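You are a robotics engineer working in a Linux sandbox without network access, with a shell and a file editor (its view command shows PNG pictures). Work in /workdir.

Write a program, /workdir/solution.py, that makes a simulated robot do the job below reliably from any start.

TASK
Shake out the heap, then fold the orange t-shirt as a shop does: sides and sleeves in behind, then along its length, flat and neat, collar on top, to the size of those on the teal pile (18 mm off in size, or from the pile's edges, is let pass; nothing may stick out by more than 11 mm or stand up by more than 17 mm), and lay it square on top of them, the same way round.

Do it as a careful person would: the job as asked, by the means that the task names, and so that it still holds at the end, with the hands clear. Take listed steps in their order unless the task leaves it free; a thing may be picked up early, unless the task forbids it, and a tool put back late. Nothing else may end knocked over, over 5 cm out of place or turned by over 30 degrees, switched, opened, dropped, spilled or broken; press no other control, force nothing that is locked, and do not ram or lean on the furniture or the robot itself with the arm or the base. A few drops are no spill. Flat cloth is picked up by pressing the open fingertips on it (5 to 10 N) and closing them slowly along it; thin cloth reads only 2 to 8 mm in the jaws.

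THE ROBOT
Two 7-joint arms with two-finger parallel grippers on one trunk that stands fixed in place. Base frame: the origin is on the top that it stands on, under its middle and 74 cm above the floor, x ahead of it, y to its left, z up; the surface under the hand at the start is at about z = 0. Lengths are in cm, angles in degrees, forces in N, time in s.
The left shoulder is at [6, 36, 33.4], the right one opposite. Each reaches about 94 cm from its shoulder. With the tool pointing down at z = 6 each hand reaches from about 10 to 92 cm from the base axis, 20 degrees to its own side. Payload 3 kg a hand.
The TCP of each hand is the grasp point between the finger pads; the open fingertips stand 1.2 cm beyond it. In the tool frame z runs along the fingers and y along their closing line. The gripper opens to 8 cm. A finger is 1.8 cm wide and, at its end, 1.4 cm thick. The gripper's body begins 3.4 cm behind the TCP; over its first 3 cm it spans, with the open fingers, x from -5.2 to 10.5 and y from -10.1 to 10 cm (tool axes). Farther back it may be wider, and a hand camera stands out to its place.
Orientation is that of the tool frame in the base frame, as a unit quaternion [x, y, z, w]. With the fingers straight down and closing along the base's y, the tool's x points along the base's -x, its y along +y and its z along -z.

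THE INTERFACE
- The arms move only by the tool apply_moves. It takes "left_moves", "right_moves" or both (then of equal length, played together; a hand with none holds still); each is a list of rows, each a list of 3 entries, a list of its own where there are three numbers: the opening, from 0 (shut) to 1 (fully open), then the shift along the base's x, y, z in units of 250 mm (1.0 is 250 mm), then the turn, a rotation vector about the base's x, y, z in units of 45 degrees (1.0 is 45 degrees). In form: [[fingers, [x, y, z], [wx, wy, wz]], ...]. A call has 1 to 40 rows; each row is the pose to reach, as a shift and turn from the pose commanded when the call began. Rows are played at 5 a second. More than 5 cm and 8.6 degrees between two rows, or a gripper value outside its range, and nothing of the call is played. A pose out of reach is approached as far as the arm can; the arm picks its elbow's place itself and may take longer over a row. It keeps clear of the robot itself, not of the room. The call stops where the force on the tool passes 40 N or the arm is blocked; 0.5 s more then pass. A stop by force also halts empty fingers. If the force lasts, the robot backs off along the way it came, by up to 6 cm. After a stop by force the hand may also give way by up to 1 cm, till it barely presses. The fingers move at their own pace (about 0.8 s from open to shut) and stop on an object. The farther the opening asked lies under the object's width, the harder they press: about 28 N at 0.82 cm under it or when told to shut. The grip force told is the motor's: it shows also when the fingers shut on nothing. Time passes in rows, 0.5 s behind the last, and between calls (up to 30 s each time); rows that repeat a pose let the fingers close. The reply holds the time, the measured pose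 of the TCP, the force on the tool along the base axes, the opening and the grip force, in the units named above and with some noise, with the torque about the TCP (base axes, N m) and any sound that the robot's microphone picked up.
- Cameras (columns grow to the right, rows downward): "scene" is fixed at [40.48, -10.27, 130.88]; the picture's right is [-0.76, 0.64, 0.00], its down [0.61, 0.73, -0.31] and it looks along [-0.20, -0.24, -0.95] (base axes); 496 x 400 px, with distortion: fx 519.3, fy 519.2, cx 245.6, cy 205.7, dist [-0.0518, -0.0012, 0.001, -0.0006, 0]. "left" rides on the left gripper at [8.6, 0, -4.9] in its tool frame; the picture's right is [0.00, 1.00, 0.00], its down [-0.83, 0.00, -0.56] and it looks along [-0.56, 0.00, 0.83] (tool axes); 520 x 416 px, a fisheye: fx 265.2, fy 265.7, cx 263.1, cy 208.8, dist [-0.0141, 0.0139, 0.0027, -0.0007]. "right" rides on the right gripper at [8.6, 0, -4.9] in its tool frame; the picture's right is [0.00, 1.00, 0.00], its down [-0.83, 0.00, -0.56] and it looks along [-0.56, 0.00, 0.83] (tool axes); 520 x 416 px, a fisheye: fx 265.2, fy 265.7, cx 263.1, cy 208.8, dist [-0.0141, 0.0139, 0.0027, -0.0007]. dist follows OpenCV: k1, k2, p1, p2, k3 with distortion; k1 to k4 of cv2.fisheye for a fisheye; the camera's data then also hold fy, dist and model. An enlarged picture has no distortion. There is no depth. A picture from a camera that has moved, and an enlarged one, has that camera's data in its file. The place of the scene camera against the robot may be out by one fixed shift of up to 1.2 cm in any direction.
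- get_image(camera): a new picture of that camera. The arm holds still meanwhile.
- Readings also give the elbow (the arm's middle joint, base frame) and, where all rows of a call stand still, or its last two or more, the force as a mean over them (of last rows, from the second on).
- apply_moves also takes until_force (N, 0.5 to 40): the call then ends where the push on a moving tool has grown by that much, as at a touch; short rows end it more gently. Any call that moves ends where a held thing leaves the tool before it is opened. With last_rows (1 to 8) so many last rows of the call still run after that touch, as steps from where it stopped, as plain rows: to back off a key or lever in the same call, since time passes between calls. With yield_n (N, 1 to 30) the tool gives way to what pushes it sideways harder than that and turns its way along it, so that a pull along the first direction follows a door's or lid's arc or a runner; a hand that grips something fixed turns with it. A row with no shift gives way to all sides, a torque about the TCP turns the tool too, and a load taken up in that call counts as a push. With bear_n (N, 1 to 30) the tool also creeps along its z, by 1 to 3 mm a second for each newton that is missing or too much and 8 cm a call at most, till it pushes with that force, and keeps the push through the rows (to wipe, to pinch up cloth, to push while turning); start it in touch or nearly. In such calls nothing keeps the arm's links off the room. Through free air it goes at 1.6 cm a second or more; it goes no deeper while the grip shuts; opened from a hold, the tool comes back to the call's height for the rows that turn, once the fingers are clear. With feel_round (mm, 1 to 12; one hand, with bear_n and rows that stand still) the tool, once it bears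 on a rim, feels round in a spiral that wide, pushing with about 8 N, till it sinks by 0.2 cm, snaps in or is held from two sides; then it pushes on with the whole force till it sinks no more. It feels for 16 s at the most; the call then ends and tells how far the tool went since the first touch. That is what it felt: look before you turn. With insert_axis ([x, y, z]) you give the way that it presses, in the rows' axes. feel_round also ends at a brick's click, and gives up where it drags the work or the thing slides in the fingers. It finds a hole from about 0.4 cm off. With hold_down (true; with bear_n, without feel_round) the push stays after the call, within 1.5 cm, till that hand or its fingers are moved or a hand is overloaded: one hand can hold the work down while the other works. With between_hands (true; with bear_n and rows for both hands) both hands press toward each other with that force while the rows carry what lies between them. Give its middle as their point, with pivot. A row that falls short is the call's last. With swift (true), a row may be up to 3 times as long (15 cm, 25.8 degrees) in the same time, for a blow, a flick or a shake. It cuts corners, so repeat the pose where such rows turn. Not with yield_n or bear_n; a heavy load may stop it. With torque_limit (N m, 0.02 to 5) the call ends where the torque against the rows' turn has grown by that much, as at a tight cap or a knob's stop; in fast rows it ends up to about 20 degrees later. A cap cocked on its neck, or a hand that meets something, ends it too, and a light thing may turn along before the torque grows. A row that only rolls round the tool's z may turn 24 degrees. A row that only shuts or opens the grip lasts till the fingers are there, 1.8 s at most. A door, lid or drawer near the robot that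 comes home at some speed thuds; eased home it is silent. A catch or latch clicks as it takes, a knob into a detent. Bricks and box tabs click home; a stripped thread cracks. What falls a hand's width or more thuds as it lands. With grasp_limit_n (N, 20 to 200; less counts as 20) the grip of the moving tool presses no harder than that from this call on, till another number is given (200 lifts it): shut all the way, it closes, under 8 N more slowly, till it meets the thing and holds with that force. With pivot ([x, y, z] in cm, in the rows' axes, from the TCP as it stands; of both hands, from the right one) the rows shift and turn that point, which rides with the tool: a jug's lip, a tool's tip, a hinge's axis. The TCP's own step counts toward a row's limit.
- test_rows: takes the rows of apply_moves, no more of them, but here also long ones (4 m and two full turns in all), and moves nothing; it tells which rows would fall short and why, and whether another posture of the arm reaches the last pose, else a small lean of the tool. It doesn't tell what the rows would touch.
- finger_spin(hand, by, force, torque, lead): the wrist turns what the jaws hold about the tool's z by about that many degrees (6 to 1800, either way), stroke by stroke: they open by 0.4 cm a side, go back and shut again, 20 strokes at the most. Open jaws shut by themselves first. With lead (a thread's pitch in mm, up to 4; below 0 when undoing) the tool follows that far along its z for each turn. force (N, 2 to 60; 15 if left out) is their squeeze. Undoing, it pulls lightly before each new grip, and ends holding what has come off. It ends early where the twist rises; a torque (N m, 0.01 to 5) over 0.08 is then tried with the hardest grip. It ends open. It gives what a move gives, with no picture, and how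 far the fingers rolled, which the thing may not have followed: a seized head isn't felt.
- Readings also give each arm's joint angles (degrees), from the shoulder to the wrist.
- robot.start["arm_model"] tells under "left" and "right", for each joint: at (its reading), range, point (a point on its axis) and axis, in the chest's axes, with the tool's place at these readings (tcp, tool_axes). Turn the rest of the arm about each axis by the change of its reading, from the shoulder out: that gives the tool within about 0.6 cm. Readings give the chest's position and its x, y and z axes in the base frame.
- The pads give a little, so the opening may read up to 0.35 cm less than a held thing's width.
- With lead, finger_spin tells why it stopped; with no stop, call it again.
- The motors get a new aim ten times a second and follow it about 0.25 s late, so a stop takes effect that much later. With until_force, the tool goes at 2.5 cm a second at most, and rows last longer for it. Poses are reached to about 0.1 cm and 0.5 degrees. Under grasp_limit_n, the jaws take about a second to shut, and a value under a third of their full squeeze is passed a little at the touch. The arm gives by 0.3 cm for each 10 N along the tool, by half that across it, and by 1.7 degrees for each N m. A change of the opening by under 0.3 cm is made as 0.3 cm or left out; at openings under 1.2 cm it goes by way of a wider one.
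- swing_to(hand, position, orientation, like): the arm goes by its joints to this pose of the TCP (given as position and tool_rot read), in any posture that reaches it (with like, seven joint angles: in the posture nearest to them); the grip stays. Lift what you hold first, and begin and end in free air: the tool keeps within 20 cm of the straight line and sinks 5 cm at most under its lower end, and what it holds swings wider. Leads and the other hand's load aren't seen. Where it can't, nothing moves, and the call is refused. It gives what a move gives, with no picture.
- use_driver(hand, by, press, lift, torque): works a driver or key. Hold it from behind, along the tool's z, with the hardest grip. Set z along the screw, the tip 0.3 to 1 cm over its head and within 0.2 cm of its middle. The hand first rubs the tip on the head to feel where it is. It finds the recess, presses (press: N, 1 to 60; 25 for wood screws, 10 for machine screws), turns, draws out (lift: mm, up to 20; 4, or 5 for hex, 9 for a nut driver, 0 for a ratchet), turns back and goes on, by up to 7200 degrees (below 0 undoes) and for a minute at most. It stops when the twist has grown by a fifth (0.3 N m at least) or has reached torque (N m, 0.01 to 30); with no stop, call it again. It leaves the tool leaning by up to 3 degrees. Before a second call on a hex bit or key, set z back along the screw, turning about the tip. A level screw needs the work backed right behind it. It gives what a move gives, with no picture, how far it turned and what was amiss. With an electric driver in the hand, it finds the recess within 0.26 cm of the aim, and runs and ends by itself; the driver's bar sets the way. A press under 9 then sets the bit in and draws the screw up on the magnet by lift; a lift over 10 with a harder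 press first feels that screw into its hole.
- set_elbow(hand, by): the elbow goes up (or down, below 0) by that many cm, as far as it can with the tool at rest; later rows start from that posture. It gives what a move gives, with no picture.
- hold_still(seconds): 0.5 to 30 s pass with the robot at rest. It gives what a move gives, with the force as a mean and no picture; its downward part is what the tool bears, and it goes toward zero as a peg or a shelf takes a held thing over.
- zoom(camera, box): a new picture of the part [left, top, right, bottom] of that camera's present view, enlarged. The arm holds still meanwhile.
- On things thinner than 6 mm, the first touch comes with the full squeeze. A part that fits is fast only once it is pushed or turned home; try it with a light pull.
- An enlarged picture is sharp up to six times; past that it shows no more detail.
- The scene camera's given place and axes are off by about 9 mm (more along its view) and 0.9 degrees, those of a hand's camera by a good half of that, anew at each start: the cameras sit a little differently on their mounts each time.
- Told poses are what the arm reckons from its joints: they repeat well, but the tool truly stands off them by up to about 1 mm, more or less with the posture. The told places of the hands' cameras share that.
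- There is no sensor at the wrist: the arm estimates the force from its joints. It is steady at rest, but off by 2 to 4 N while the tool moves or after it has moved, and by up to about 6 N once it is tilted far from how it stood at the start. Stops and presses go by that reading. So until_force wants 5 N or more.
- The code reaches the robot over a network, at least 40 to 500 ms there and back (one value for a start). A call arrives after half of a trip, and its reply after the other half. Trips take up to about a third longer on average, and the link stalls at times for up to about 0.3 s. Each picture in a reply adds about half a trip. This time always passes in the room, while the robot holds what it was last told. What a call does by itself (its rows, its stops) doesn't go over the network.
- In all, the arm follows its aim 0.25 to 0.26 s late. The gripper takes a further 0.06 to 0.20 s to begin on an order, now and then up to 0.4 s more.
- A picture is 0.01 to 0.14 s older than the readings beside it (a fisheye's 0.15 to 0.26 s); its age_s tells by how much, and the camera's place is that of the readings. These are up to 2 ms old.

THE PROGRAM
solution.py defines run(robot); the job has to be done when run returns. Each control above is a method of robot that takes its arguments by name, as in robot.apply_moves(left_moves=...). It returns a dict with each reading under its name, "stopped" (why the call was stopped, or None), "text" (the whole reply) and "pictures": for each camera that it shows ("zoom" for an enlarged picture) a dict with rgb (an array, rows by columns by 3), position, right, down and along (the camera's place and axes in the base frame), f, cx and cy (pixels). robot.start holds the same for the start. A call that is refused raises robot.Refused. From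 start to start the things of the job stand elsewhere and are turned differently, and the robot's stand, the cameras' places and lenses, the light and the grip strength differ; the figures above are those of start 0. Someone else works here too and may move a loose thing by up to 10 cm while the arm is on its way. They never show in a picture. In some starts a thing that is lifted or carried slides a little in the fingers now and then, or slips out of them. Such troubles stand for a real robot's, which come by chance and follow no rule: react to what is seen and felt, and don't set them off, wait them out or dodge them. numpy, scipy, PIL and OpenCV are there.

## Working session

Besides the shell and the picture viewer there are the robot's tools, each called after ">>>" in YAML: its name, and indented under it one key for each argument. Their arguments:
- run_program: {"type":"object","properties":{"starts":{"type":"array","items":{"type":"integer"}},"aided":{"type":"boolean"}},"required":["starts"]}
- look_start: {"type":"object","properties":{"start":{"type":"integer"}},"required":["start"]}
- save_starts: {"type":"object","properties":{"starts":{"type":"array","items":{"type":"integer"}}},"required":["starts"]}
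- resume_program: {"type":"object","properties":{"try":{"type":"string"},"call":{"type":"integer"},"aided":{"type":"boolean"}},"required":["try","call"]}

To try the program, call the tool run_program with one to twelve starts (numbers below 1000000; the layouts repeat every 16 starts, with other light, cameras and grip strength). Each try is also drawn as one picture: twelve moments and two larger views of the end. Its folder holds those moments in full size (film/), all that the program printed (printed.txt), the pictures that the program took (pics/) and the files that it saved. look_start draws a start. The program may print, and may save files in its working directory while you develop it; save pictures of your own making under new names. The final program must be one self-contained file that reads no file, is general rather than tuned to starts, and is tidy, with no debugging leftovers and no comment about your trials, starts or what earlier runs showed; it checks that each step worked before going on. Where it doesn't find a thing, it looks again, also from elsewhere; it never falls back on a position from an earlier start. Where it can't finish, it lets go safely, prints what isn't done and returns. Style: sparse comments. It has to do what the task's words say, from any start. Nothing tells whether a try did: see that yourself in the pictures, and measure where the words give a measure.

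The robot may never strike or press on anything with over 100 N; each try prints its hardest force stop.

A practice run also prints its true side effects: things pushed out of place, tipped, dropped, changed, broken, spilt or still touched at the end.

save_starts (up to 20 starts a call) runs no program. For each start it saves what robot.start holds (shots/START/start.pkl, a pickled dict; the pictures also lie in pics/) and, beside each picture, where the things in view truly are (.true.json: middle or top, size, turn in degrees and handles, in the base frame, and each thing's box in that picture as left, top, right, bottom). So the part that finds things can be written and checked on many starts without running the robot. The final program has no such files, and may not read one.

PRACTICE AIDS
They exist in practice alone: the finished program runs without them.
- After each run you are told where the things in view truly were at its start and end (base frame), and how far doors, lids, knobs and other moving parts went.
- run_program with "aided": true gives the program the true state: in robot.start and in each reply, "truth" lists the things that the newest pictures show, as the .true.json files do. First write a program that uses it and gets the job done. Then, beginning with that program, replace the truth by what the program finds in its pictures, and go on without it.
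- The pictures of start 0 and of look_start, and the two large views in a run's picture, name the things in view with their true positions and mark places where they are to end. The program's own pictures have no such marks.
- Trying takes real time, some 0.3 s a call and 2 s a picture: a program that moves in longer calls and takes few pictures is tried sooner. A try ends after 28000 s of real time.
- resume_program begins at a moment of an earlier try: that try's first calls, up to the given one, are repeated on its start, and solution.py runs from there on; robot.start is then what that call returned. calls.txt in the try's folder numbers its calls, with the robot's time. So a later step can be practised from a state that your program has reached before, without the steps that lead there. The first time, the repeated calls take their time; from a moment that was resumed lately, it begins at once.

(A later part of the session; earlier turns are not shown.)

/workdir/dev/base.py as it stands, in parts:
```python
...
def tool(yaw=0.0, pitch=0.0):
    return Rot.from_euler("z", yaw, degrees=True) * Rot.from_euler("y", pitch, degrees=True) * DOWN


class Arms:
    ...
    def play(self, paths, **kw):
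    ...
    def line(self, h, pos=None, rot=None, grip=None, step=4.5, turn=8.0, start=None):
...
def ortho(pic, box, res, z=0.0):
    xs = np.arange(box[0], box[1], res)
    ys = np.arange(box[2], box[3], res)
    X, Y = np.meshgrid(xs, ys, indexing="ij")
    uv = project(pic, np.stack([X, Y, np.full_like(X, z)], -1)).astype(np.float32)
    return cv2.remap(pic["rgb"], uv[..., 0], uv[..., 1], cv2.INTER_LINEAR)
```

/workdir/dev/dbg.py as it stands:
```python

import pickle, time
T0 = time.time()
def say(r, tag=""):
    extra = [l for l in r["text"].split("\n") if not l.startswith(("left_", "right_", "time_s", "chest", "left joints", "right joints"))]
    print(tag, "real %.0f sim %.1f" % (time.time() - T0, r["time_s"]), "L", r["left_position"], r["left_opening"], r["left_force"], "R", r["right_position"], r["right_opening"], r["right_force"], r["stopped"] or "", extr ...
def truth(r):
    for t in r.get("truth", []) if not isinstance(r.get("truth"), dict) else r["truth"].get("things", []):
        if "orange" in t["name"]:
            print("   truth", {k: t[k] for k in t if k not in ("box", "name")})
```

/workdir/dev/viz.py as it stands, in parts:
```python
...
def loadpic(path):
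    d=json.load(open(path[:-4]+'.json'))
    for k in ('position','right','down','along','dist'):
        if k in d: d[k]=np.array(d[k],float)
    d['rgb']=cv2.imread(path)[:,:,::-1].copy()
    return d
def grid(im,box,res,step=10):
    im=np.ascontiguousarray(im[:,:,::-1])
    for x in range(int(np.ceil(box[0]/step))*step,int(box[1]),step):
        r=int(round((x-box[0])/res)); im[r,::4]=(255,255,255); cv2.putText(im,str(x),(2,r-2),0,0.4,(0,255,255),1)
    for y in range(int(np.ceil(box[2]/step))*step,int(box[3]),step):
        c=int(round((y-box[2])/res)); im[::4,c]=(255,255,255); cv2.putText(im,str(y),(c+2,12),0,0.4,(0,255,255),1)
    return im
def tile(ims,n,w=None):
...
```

>>> run_program:
  starts: [0]
  aided: true

```text
start 0: the program ran to its end; ended at 16 s after 8 calls; force stops 0; side effects: tee is still touched; picture: runs/006_start0/film.png
truly, at the start (base frame, cm): orange t-shirt middle [26.2, -45.4, 3.6], its own corners (two of the hem, then the upper outer ends) [[26.6, -38.1, 0.3], [28.3, -46.6, 2.0], [16.1, -47.0, 0.1], [33.9, -40.0, 0.1]], the middle of its top edge [21.4, -54.7, 0.3], 17% lying open; folded teal t-shirt middle [32.2, -9.6, 3.1], turned 72.0 degrees; folded teal t-shirt middle [31.2, -9.7, 1.0], turned 69.0 degrees
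truly, at the end (base frame, cm): orange t-shirt middle [37.9, -45.0, 63.5], its own corners (two of the hem, then the upper outer ends) [[34.9, -41.4, 52.1], [39.7, -42.8, 58.7], [35.4, -50.9, 52.4], [36.1, -37.0, 50.8]], the middle of its top edge [39.8, -51.7, 55.6], 13% lying open
 real 2 sim 2.8 L [44.96, 20.01, 44.98] 8.0 [-1.4, -0.3, -1.0] R [33.02, -45.04, 21.98] 8.0 [-0.9, 0.8, -0.2]  
 real 10 sim 5.3 L [44.98, 20.01, 44.96] 8.0 [-1.8, 0.2, -1.2] R [27.01, -43.99, 7.04] 8.0 [0.8, 0.9, 1.7]  
 real 38 sim 8.8 L [44.98, 20.01, 44.96] 8.0 [-1.8, -0.1, -1.3] R [26.99, -44.02, 7.03] 0.71 [1.1, 1.2, 1.3]  
 real 58 sim 11.4 L [44.98, 20.01, 44.96] 8.0 [-1.3, 0.3, -0.8] R [37.99, -44.9, 40.02] 0.71 [-1.6, -2.1, -0.4]  
 real 74 sim 13.9 L [44.98, 20.01, 44.96] 8.0 [-1.0, 1.0, -1.0] R [38.03, -44.94, 75.01] 0.71 [-1.7, 0.8, -0.5]  
 real 83 sim 15.6 L [44.99, 20.01, 44.96] 8.0 [-1.0, 0.8, -1.0] R [37.96, -44.97, 74.95] 0.71 [-0.6, -0.1, 0.0]  
   truth {'centre': [37.9, -45.0, 63.5], 'corners': [[47.4, -50.4, 54.4], [44.4, -41.1, 54.6], [31.6, -37.4, 60.0], [30.8, -51.4, 58.6]], 'top_z': 77.5, 'own_corners': [[34.8, -41.4, 52.1], [39.7, -42.8, 58.7], [35.3, -50.9, 52.4], [36.1, -37.0, 50.8]], 'lies_open': 0.13, 'neck': [39.8, -51.7, 55.7]}
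   truth {'centre': [37.9, -45.0, 63.5], 'corners': [[47.3, -50.3, 54.4], [45.7, -42.2, 54.0], [31.5, -37.5, 59.9], [30.7, -51.5, 58.6]], 'top_z': 77.5, 'own_corners': [[34.8, -41.4, 52.1], [39.7, -42.8, 58.7], [35.3, -50.9, 52.4], [35.9, -37.3, 50.8]], 'lies_open': 0.13, 'neck': [39.7, -51.7, 55.6]}
```

View /workdir/runs/006_start0/film.png

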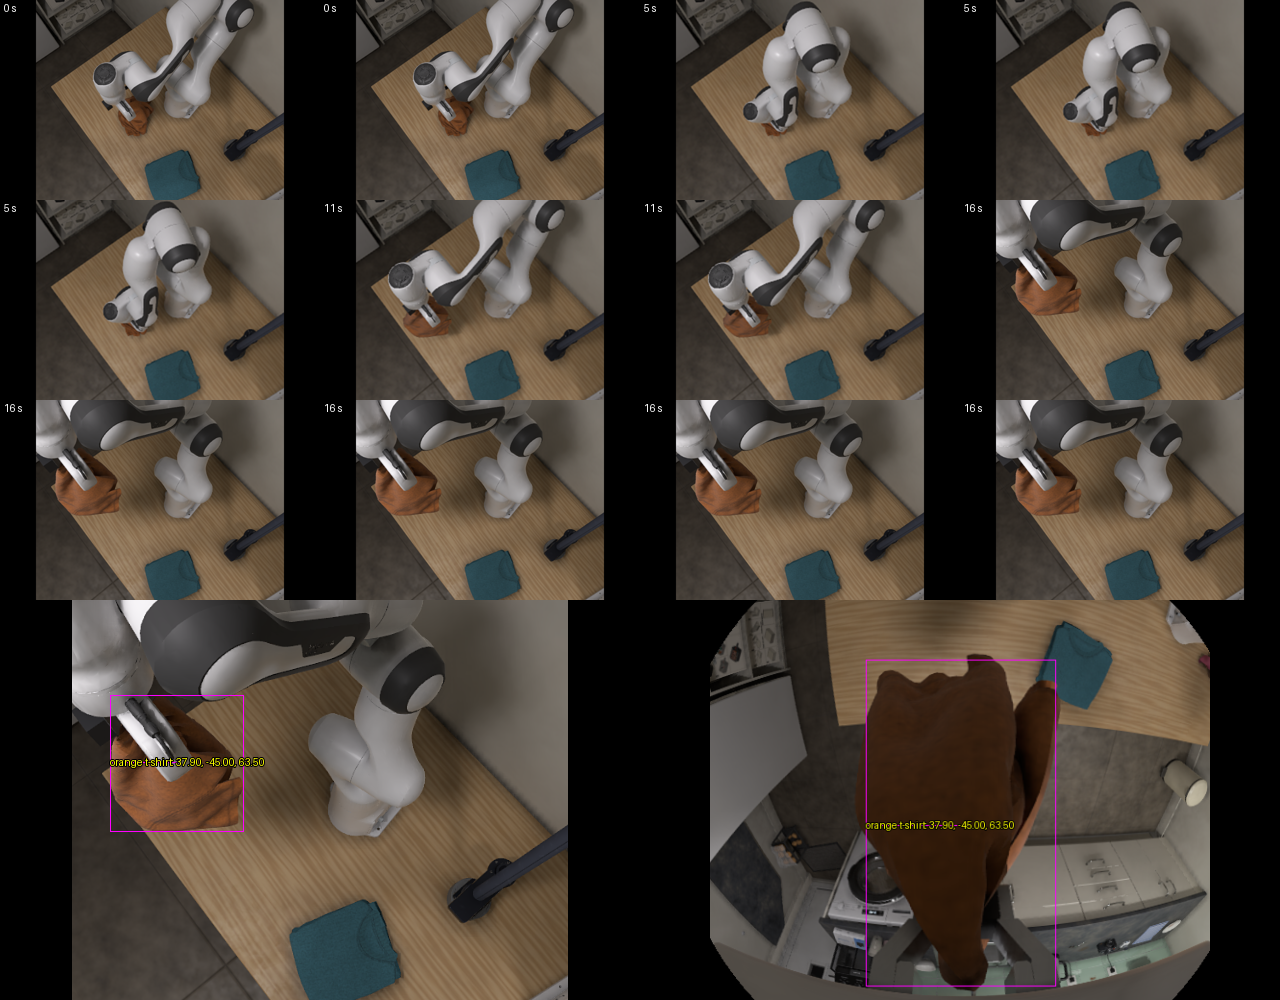

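```bash
cd /workdir; which gcc g++ cc clang tcc rustc go as ld; python3 --version; python3 -c "
import pkgutil; print(sorted(m.name for m in pkgutil.iter_modules() if not m.name.startswith('_'))[:400])"; cat runs/006_start0/calls.txt; ls runs runs/006_start0/pics
```

```text
Python 3.13.15
['OpenGL', 'PIL', 'abc', 'absl', 'antigravity', 'argparse', 'array', 'ast', 'asyncio', 'base64', 'bdb', 'binascii', 'bisect', 'bz2', 'cProfile', 'calendar', 'cmath', 'cmd', 'code', 'codecs', 'codeop', 'collections', 'colorsys', 'compileall', 'concurrent', 'configparser', 'contextlib', 'contextvars', 'copy', 'copyreg', 'csv', 'ctypes', 'curses', 'cv2', 'dataclasses', 'datetime', 'dbm', 'decimal', 'difflib', 'dis', 'doctest', 'email', 'encodings', 'ensurepip', 'enum', 'etils', 'fcntl', 'filecmp', 'fileinput', 'fnmatch', 'fractions', 'fsspec', 'ftplib', 'functools', 'genericpath', 'getopt', 'getpass', 'gettext', 'glfw', 'glob', 'graphlib', 'grp', 'gzip', 'hashlib', 'heapq', 'hmac', 'html', 'http', 'idlelib', 'imaplib', 'importlib', 'importlib_resources', 'inspect', 'io', 'ipaddress', 'json', 'keyword', 'linecache', 'locale', 'logging', 'lzma', 'mailbox', 'math', 'mimetypes', 'mmap', 'modulefinder', 'mujoco', 'multiprocessing', 'netrc', 'ntpath', 'nturl2path', 'numbers', 'numpy', 'opcode', 'operator', 'optparse', 'os', 'pathlib', 'pdb', 'pickle', 'pickletools', 'pkgutil', 'platform', 'plistlib', 'poplib', 'posixpath', 'pprint', 'profile', 'pstats', 'pty', 'py_compile', 'pyclbr', 'pydoc', 'pydoc_data', 'pyexpat', 'queue', 'quopri', 'random', 're', 'readline', 'reprlib', 'resource', 'rlcompleter', 'robot_link', 'runpy', 'sched', 'scipy', 'secrets', 'select', 'selectors', 'shelve', 'shlex', 'shutil', 'signal', 'site', 'smtplib', 'socket', 'socketserver', 'solution', 'sqlite3', 'sre_compile',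 'sre_constants', 'sre_parse', 'ssl', 'stat', 'statistics', 'string', 'stringprep', 'struct', 'subprocess', 'symtable', 'sysconfig', 'syslog', 'tabnanny', 'tarfile', 'tempfile', 'termios', 'test', 'textwrap', 'this', 'threading', 'timeit', 'tkinter', 'token', 'tokenize', 'tomllib', 'trace', 'traceback', 'tracemalloc', 'tty', 'turtle', 'turtledemo', 'types', 'typing', 'typing_extensions', 'unicodedata', 'unittest', 'urllib', 'uuid', 'venv', 'warnings', 'wave', 'weakref', 'webbrowser', 'wsgiref', 'xml', 'xmlrpc', 'xxlimited', 'xxlimited_35', 'xxsubtype', 'zipapp', 'zipfile', 'zipimport', 'zipp', 'zlib', 'zoneinfo']
1 2.8 s apply_moves
2 5.3 s apply_moves
3 8.8 s apply_moves
4 11.4 s apply_moves
5 13.9 s apply_moves
6 15.6 s hold_still
7 15.8 s get_image
8 16.2 s get_image
runs:
002_start1
003_start0
004_start0
005_start0
006_start0

runs/006_start0/pics:
000_left.json
000_left.png
000_right.json
000_right.png
000_scene.json
000_scene.png
009_left.json
009_left.png
010_scene.json
010_scene.pngwhich: no gcc in (/usr/local/sbin:/usr/local/bin:/usr/sbin:/usr/bin:/sbin:/bin)
which: no g++ in (/usr/local/sbin:/usr/local/bin:/usr/sbin:/usr/bin:/sbin:/bin)
which: no cc in (/usr/local/sbin:/usr/local/bin:/usr/sbin:/usr/bin:/sbin:/bin)
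which: no clang in (/usr/local/sbin:/usr/local/bin:/usr/sbin:/usr/bin:/sbin:/bin)
which: no tcc in (/usr/local/sbin:/usr/local/bin:/usr/sbin:/usr/bin:/sbin:/bin)
which: no rustc in (/usr/local/sbin:/usr/local/bin:/usr/sbin:/usr/bin:/sbin:/bin)
which: no go in (/usr/local/sbin:/usr/local/bin:/usr/sbin:/usr/bin:/sbin:/bin)
which: no as in (/usr/local/sbin:/usr/local/bin:/usr/sbin:/usr/bin:/sbin:/bin)
which: no ld in (/usr/local/sbin:/usr/local/bin:/usr/sbin:/usr/bin:/sbin:/bin)
```

View /workdir/runs/006_start0/pics/007_left.png

```text
The path /workdir/runs/006_start0/pics/007_left.png does not exist. Please provide a valid path.
```

View /workdir/runs/006_start0/pics/009_left.png

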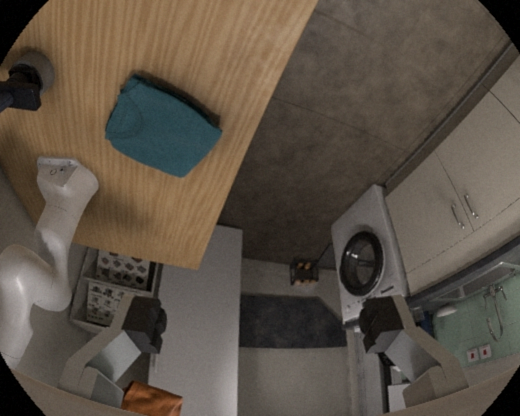

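```bash
cd /workdir; python3 -c "import mujoco; print(mujoco.__version__)"; lscpu | head -20
```

```text
3.10.0bash: lscpu: command not found
```

```bash
cd /workdir; cat dev/base.py dev/dbg.py > solution.py; cat >> solution.py <<'E'

def run(robot):
    print("wall", time.time() % 10000)
    A = Arms(robot)
    r = A.play({"left": A.line("left", [42, 35, 50], tool(0, 30)), "right": A.line("right", [42, -60, 45], tool(0, 25))}); say(r)
    robot.get_image(camera="left"); robot.get_image(camera="right")
    for g in (1, 0.4, 0):
        r = A.play({"left": A.line("left", [42, 30, 3], tool(0, 0), grip=g)+[([42,30,3],tool(0,0),g)]*0}); say(r, "g%.1f" % g)
        r = A.play({"left": A.line("left")*3}); f0=r["left_mean force"][2]
        for z in (1.4, 1.0, 0.7):
            r = A.play({"left": A.line("left", [42, 30, z])*3}); print(z, r["left_position"], round(r["left_mean force"][2]-f0,1), r["stopped"])
            if r["left_mean force"][2]-f0 > 12: break
        r = A.play({"left": A.line("left", [42, 30, 3])})
    print("wall", time.time() % 10000)
E
```

```text
(no output)
```

>>> run_program:
  starts: [3,6,9,15]
  aided: true

```text
start 3: the program crashed; ended at 17 s after 13 calls; force stops 1, the hardest at 40 N; side effects: none; picture: runs/007_start3/film.png
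truly, at the start (base frame, cm): orange t-shirt middle [26.2, -45.4, 3.6], its own corners (two of the hem, then the upper outer ends) [[26.6, -38.1, 0.3], [28.3, -46.6, 2.0], [16.1, -47.0, 0.1], [33.9, -40.0, 0.1]], the middle of its top edge [21.4, -54.7, 0.3], 17% lying open; folded teal t-shirt middle [33.7, -15.7, 3.1], turned 91.0 degrees; folded teal t-shirt middle [32.9, -16.2, 1.0], turned 88.0 degrees
truly, at the end (base frame, cm): orange t-shirt middle [26.2, -45.4, 3.6], its own corners (two of the hem, then the upper outer ends) [[26.6, -38.1, 0.3], [28.3, -46.6, 2.0], [16.1, -47.0, 0.1], [33.9, -40.0, 0.1]], the middle of its top edge [21.4, -54.7, 0.3], 17% lying open
wall 8051.099553108215
 real 3 sim 2.5 L [42.0, 35.03, 50.03] 8.01 [-1.4, -2.6, -2.1] R [41.97, -59.95, 45.05] 8.01 [0.1, -1.1, 1.1]  
g1.0 real 10 sim 6.0 L [41.93, 30.0, 3.06] 8.01 [0.8, -0.9, -0.2] R [41.96, -59.96, 45.05] 8.01 [1.0, -1.5, 1.6]  
1.4 [41.97, 29.97, 1.4] 0.5 None
1.0 [42.02, 30.01, 1.27] 8.2 None
0.7 [42.1, 29.96, 1.28] 14.9 None
g0.4 real 17 sim 13.4 L [42.02, 30.0, 2.98] 3.25 [0.3, 1.2, -2.8] R [41.96, -59.95, 45.05] 8.01 [1.6, -0.4, 0.5]  
1.4 [41.95, 29.99, 1.36] -0.0 None
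Traceback (most recent call last):
  File "solution.py", line 104, in run
    r = A.play({"left": A.line("left", [42, 30, z])*3}); print(z, r["left_position"], round(r["left_mean force"][2]-f0,1), r["stopped"])
                                                                                            ~^^^^^^^^^^^^^^^^^^^
KeyError: 'left_mean force'

start 6: the program crashed; ended at 16 s after 13 calls; force stops 1, the hardest at 40 N; side effects: none; picture: runs/007_start6/film.png
truly, at the start (base frame, cm): orange t-shirt middle [26.2, -45.4, 3.6], its own corners (two of the hem, then the upper outer ends) [[26.6, -38.1, 0.3], [28.3, -46.6, 2.0], [16.1, -47.0, 0.1], [33.9, -40.0, 0.1]], the middle of its top edge [21.4, -54.7, 0.3], 17% lying open; folded teal t-shirt middle [32.5, -4.5, 3.1], turned 107.0 degrees; folded teal t-shirt middle [31.5, -5.8, 1.0], turned 104.0 degrees
truly, at the end (base frame, cm): orange t-shirt middle [26.2, -45.4, 3.6], its own corners (two of the hem, then the upper outer ends) [[26.6, -38.1, 0.3], [28.3, -46.6, 2.0], [16.1, -47.0, 0.1], [33.9, -40.0, 0.1]], the middle of its top edge [21.4, -54.7, 0.3], 17% lying open; folded teal t-shirt middle [32.5, -4.5, 3.1], turned 107.0 degrees; folded teal t-shirt middle [31.5, -5.8, 1.0], turned 104.0 degrees
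wall 8050.705146312714
 real 2 sim 2.6 L [42.0, 35.04, 49.97] 7.99 [-2.3, -0.3, -0.7] R [41.97, -59.99, 44.96] 7.99 [0.0, -0.6, -0.2]  
g1.0 real 8 sim 5.9 L [41.99, 29.97, 3.01] 7.99 [-3.4, 2.3, 0.1] R [41.96, -60.01, 44.97] 7.99 [-0.5, -0.6, 0.1]  
1.4 [41.99, 29.98, 1.38] 0.2 None
1.0 [42.03, 30.0, 1.23] 7.4 None
0.7 [42.08, 29.97, 1.26] 14.8 None
g0.4 real 15 sim 12.8 L [41.96, 29.97, 2.97] 3.17 [-0.8, 1.8, -2.0] R [41.97, -59.99, 44.97] 7.99 [-0.6, -0.6, 0.4]  
1.4 [41.95, 29.99, 1.38] 2.2 None
Traceback (most recent call last):
  File "solution.py", line 104, in run
    r = A.play({"left": A.line("left", [42, 30, z])*3}); print(z, r["left_position"], round(r["left_mean force"][2]-f0,1), r["stopped"])
                                                                                            ~^^^^^^^^^^^^^^^^^^^
KeyError: 'left_mean force'

start 9: the program ran to its end; ended at 29 s after 21 calls; force stops 0; side effects: none; picture: runs/007_start9/film.png
truly, at the start (base frame, cm): orange t-shirt middle [26.2, -45.4, 3.6], its own corners (two of the hem, then the upper outer ends) [[26.6, -38.1, 0.3], [28.3, -46.6, 2.0], [16.1, -47.0, 0.1], [33.9, -40.0, 0.1]], the middle of its top edge [21.4, -54.7, 0.3], 17% lying open; folded teal t-shirt middle [27.8, -6.1, 3.1], turned 111.0 degrees; folded teal t-shirt middle [27.0, -7.2, 1.0], turned 108.0 degrees
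truly, at the end (base frame, cm): orange t-shirt middle [26.2, -45.4, 3.6], its own corners (two of the hem, then the upper outer ends) [[26.6, -38.1, 0.3], [28.3, -46.6, 2.0], [16.1, -47.0, 0.1], [33.9, -40.0, 0.1]], the middle of its top edge [21.4, -54.7, 0.3], 17% lying open; folded teal t-shirt middle [27.8, -6.1, 3.1], turned 111.0 degrees; folded teal t-shirt middle [27.0, -7.2, 1.0], turned 108.0 degrees
wall 8050.67774605751
 real 2 sim 2.9 L [42.01, 35.01, 49.96] 7.99 [0.7, -1.1, 0.0] R [42.01, -59.95, 44.97] 7.99 [-0.4, 0.7, -0.8]  
g1.0 real 8 sim 6.8 L [41.95, 30.03, 2.94] 7.99 [0.1, -0.8, 1.1] R [41.98, -59.97, 44.98] 7.99 [-1.0, 1.3, -0.4]  
1.4 [42.01, 30.01, 1.39] 0.6 None
1.0 [42.04, 29.99, 1.24] 5.9 None
0.7 [42.08, 29.94, 1.24] 14.5 None
g0.4 real 16 sim 14.7 L [41.99, 30.01, 2.94] 3.23 [0.8, -1.2, 0.3] R [41.99, -59.97, 44.98] 7.99 [-0.6, -0.1, -1.2]  
1.4 [42.0, 30.05, 1.36] 0.8 None
1.0 [42.03, 30.0, 1.24] 7.8 None
0.7 [42.03, 30.0, 1.24] 14.9 None
g0.0 real 25 sim 22.4 L [41.98, 29.96, 2.93] 0.0 [1.4, -0.6, -0.3] R [41.98, -59.97, 44.98] 7.99 [-1.1, 0.7, -0.7]  
1.4 [41.99, 30.0, 1.38] 1.6 None
1.0 [42.01, 29.99, 1.25] 9.4 None
0.7 [42.01, 29.99, 1.25] 16.9 None
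wall 8081.861710071564

start 15: the program crashed; ended at 12 s after 7 calls; force stops 1, the hardest at 40 N; side effects: none; picture: runs/007_start15/film.png
truly, at the start (base frame, cm): orange t-shirt middle [26.2, -45.4, 3.6], its own corners (two of the hem, then the upper outer ends) [[26.6, -38.1, 0.3], [28.3, -46.6, 2.0], [16.1, -47.0, 0.1], [33.9, -40.0, 0.1]], the middle of its top edge [21.4, -54.7, 0.3], 17% lying open; folded teal t-shirt middle [32.2, -14.9, 3.1], turned 121.0 degrees; folded teal t-shirt middle [31.6, -15.8, 1.0], turned 118.0 degrees
truly, at the end (base frame, cm): orange t-shirt middle [26.2, -45.4, 3.6], its own corners (two of the hem, then the upper outer ends) [[26.6, -38.1, 0.3], [28.3, -46.6, 2.0], [16.1, -47.0, 0.1], [33.9, -40.0, 0.1]], the middle of its top edge [21.4, -54.7, 0.3], 17% lying open
wall 8051.01863861084
 real 3 sim 3.1 L [42.0, 35.0, 49.99] 8.0 [1.2, 0.5, 1.2] R [41.99, -59.94, 45.0] 8.0 [0.7, 0.1, 0.7]  
g1.0 real 9 sim 7.4 L [42.01, 29.93, 3.03] 8.0 [0.4, -1.3, 1.0] R [41.99, -59.94, 44.99] 8.0 [0.4, 0.8, -0.2]  
1.4 [42.0, 29.99, 1.38] 0.2 None
Traceback (most recent call last):
  File "solution.py", line 104, in run
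    r = A.play({"left": A.line("left", [42, 30, z])*3}); print(z, r["left_position"], round(r["left_mean force"][2]-f0,1), r["stopped"])
                                                                                            ~^^^^^^^^^^^^^^^^^^^
KeyError: 'left_mean force'
```

```bash
cd /workdir; python3 - <<'E'
import sys; sys.path.insert(0,'/workdir/dev')
from viz import *
ims=[]
for s in (3,6,9,15):
    fs=sorted(glob.glob(f'runs/007_start{s}/pics/*.png'))
    fs=[f for f in fs if '000_' not in f]
    box=(-5,60,-95,80);res=0.2
    a=ortho(loadpic(fs[0]),box,res); b=ortho(loadpic(fs[1]),box,res)
    c=int((-15-box[2])/res); a[:,:c]=b[:,:c]
    ims.append(grid(a,box,res))
cv2.imwrite('pics/a.png',tile(ims,2))
E
```

```text
(no output)
```

View /workdir/pics/a.png

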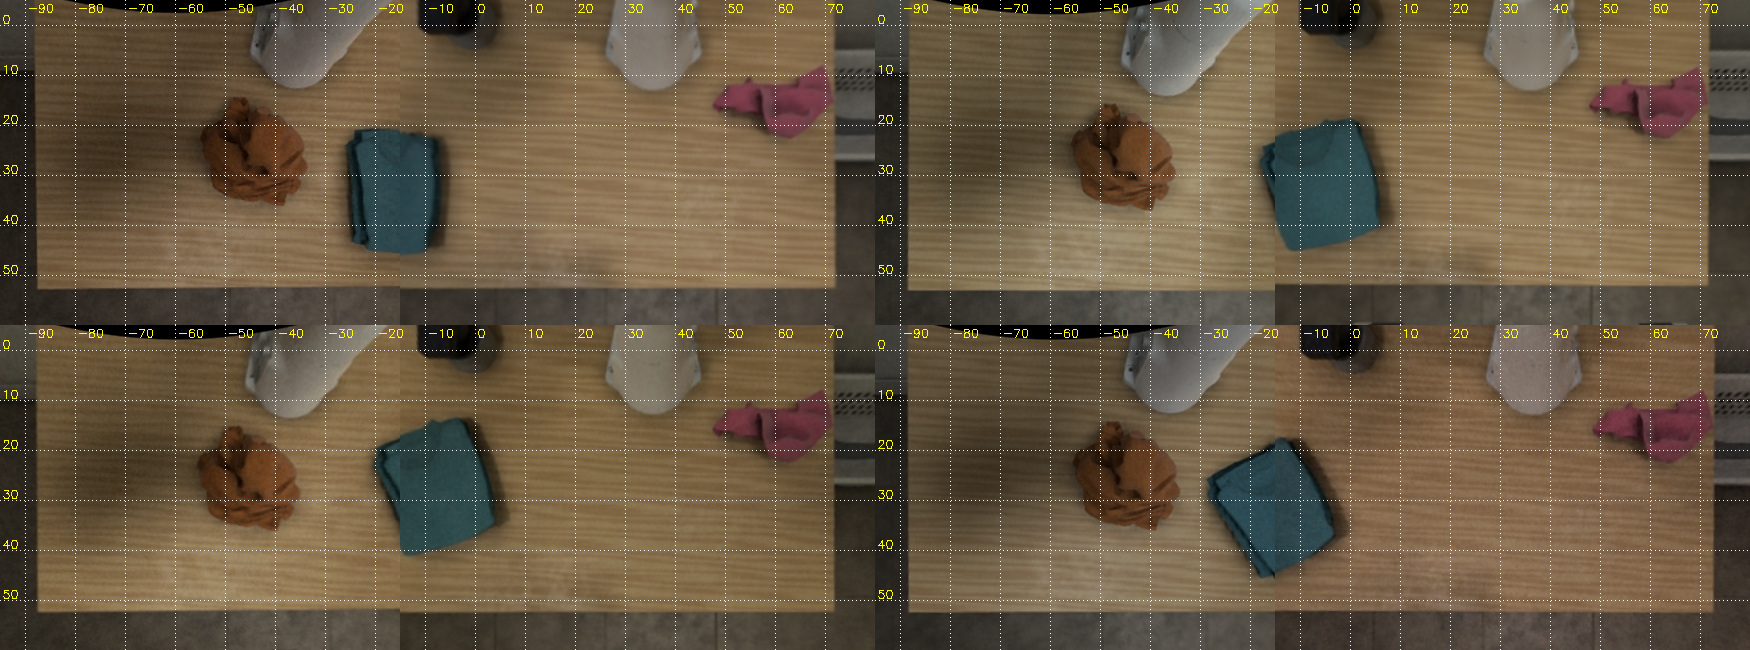

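```bash
cd /workdir; cat > dev/base.py <<'E'
import numpy as np
import cv2
from scipy import ndimage, optimize
from scipy.spatial.transform import Rotation as Rot

HANDS = ("left", "right")
SHOULDER = {"left": np.array([6.0, 36.0, 33.4]), "right": np.array([6.0, -36.0, 33.4])}
DOWN = Rot.from_quat([0, 1, 0, 0])
TIP = 1.24


def tool(yaw=0.0, lean=0.0):
    return Rot.from_euler("z", yaw, degrees=True) * Rot.from_euler("y", lean, degrees=True) * DOWN


class Arms:
    def __init__(self, robot):
        self.robot = robot
        self.last = robot.start
        self.pos, self.rot = {}, {}
        self.sync()
        self.grip = {h: (robot.start[h + "_opening"] / 8 if robot.start[h + "_grip_force"] < 5 else 0.0) for h in HANDS}
        self.grip = {h: min(1.0, g) for h, g in self.grip.items()}

    def sync(self, hands=HANDS):
        for h in hands:
            self.pos[h] = np.array(self.last[h + "_position"], float)
            self.rot[h] = Rot.from_quat(self.last[h + "_tool_rot"])

    def play(self, paths, **kw):
        n = max(len(p) for p in paths.values())
        paths = {h: list(p) + [p[-1]] * (n - len(p)) for h, p in paths.items()}
        for i in range(0, n, 40):
            args = {}
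            for h, path in paths.items():
                args[h + "_moves"] = [[float(g), ((p - self.pos[h]) / 25).tolist(),
                                       ((r * self.rot[h].inv()).as_rotvec(degrees=True) / 45).tolist()]
                                      for p, r, g in path[i:i + 40]]
            self.last = self.robot.apply_moves(**args, **kw)
            for h, path in paths.items():
                p, r, g = path[i:i + 40][-1]
                self.pos[h], self.rot[h], self.grip[h] = np.array(p, float), r, g
            if self.last["stopped"] or "out of reach" in self.last["text"]:
                self.sync(paths)
                say(self.last, "SHORT")
                return False
        return True

    def via(self, ways, step=4.5, turn=8.0):
        """ways: for each hand, equally many (position, rotation, grip) way points; None keeps a value."""
        state = {h: (self.pos[h], self.rot[h], self.grip[h]) for h in ways}
        out = {h: [] for h in ways}
        for k in range(len(next(iter(ways.values())))):
            legs, n = {}, 1
            for h in ways:
                p0, r0, g0 = state[h]
                p1, r1, g1 = (list(ways[h][k]) + [None, None])[:3]
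                p1 = p0 if p1 is None else np.array(p1, float)
                r1 = r0 if r1 is None else r1
                g1 = g0 if g1 is None else g1
                v = (r1 * r0.inv()).as_rotvec(degrees=True)
                n = int(max(n, np.ceil(np.linalg.norm(p1 - p0) / step), np.ceil(np.linalg.norm(v) / turn)))
                legs[h], state[h] = (p0, p1, r0, v, g1), (p1, r1, g1)
            for h, (p0, p1, r0, v, g) in legs.items():
                out[h] += [(p0 + (p1 - p0) * t, Rot.from_rotvec(v * t, degrees=True) * r0, g) for t in np.arange(1, n + 1) / n]
        return out

    def go(self, step=4.5, turn=8.0, **ways):
        return self.play(self.via(ways, step, turn))

    def pinch(self, hands, force=7, rows=5):
        paths = {h: [(self.pos[h], self.rot[h], self.grip[h])] * 3 +
                 [(self.pos[h], self.rot[h], self.grip[h] * (1 - k / rows)) for k in range(1, rows + 1)] for h in hands}
        self.play(paths, bear_n=force)
        self.sync(hands)


def project(pic, pts):
    d = np.asarray(pts, float) - pic["position"]
    x, y, z = d @ pic["right"], d @ pic["down"], d @ pic["along"]
    k = pic.get("dist")
    fy = pic.get("fy", pic["f"])
    if pic.get("model") == "fisheye":
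        r = np.hypot(x, y) + 1e-9
        t = np.arctan2(r, z)
        s = t * (1 + k[0] * t**2 + k[1] * t**4 + k[2] * t**6 + k[3] * t**8) / r
        u, v = x * s, y * s
        bad = t > 1.2
    else:
        bad = z < 1e-3
        z = np.where(bad, 1, z)
        u, v = x / z, y / z
        if k is not None and np.any(k):
            r2 = u * u + v * v
            bad |= r2 > 1
            s = 1 + k[0] * r2 + k[1] * r2**2 + k[4] * r2**3
            u, v = u * s + 2 * k[2] * u * v + k[3] * (r2 + 2 * u * u), v * s + k[2] * (r2 + 2 * v * v) + 2 * k[3] * u * v
    return np.where(bad[..., None], -1e4, np.stack([pic["f"] * u + pic["cx"], fy * v + pic["cy"]], -1))


def ortho(pic, box, res, z=0.0):
    xs = np.arange(box[0], box[1], res)
    ys = np.arange(box[2], box[3], res)
    X, Y = np.meshgrid(xs, ys, indexing="ij")
    uv = project(pic, np.stack([X, Y, np.full_like(X, z)], -1)).astype(np.float32)
    return cv2.remap(pic["rgb"], uv[..., 0], uv[..., 1], cv2.INTER_LINEAR)
E
cat > dev/dbg.py <<'E'

import pickle, time
T0 = time.time()
def say(r, tag=""):
    extra = [l for l in r["text"].split("\n") if not l.startswith(("left_", "right_", "time_s", "chest", "left joints", "right joints"))]
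    print(tag, "real %.0f sim %.1f" % (time.time() - T0, r["time_s"]), "L", r["left_position"], r["left_opening"], r["left_force"][2], "R", r["right_position"], r["right_opening"], r["right_force"][2], r["stopped"] or "", extra or "")
def truth(r, show=True):
    for t in r.get("truth", []) if not isinstance(r.get("truth"), dict) else r["truth"].get("things", []):
        if "orange" in t["name"]:
            if show: print("   truth", {k: t[k] for k in t if k not in ("box", "name", "corners")})
            return t
E
cat dev/base.py dev/dbg.py > solution.py; cat >> solution.py <<'E'

def shake(A, hands, amp=6, n=3, axis=(0,0,1)):
    ax=np.array(axis,float)
    A.play({h: [(A.pos[h]+ax*amp*s, A.rot[h], 0) for s in [1,-1]*n+[0]] for h in hands}, swift=True)

def run(robot):
    A = Arms(robot)
    A.go(left=[([45, 55, 45], tool(0, 15))], right=[([33, -45, 22], tool(0, 20))])
    A.go(right=[([27, -44, 9],)], step=3)
    A.go(right=[(None,None,0)]); say(A.last,"grasp")
    A.go(right=[([38, -40, 45], tool(0,0)), ([38,-10,50],tool(20,0))]); say(A.last,"lift")
    shake(A,["right"]); say(A.last,"shake")
    truth(robot.get_image(camera="left"))
    A.go(right=[([33,38,35],tool(40,0)), ([33,38,28],), ([33,14,4],), (None,None,1)]); say(A.last,"lay")
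    A.go(left=[([42, 30, 50], tool(0, 20))], right=[([35,-20,35],tool(0,0))]); say(A.last,"look")
    t=truth(robot.get_image(camera="left"))
    c=np.array(t["own_corners"]); i=np.argmax(c[:2,1]); p=c[i]; m=np.array(t["centre"])
    d=(m-p)[:2]; d/=np.linalg.norm(d); q=p[:2]+1.5*d
    A.go(left=[([45,60,45],tool(0,0))], right=[([*q,15],tool(30,0),0.6)]); A.go(right=[([*q,2.5],)],step=3)
    A.pinch(["right"]); say(A.last,"pinch")
    robot.get_image(camera="right")
    A.go(right=[([35,15,70],)]); say(A.last,"lift")
    shake(A,["right"]); say(A.last,"shake")
    A.go(left=[([50,62,40],tool(-100,-40))])
    truth(robot.get_image(camera="left"))
E
```

```text
(no output)
```

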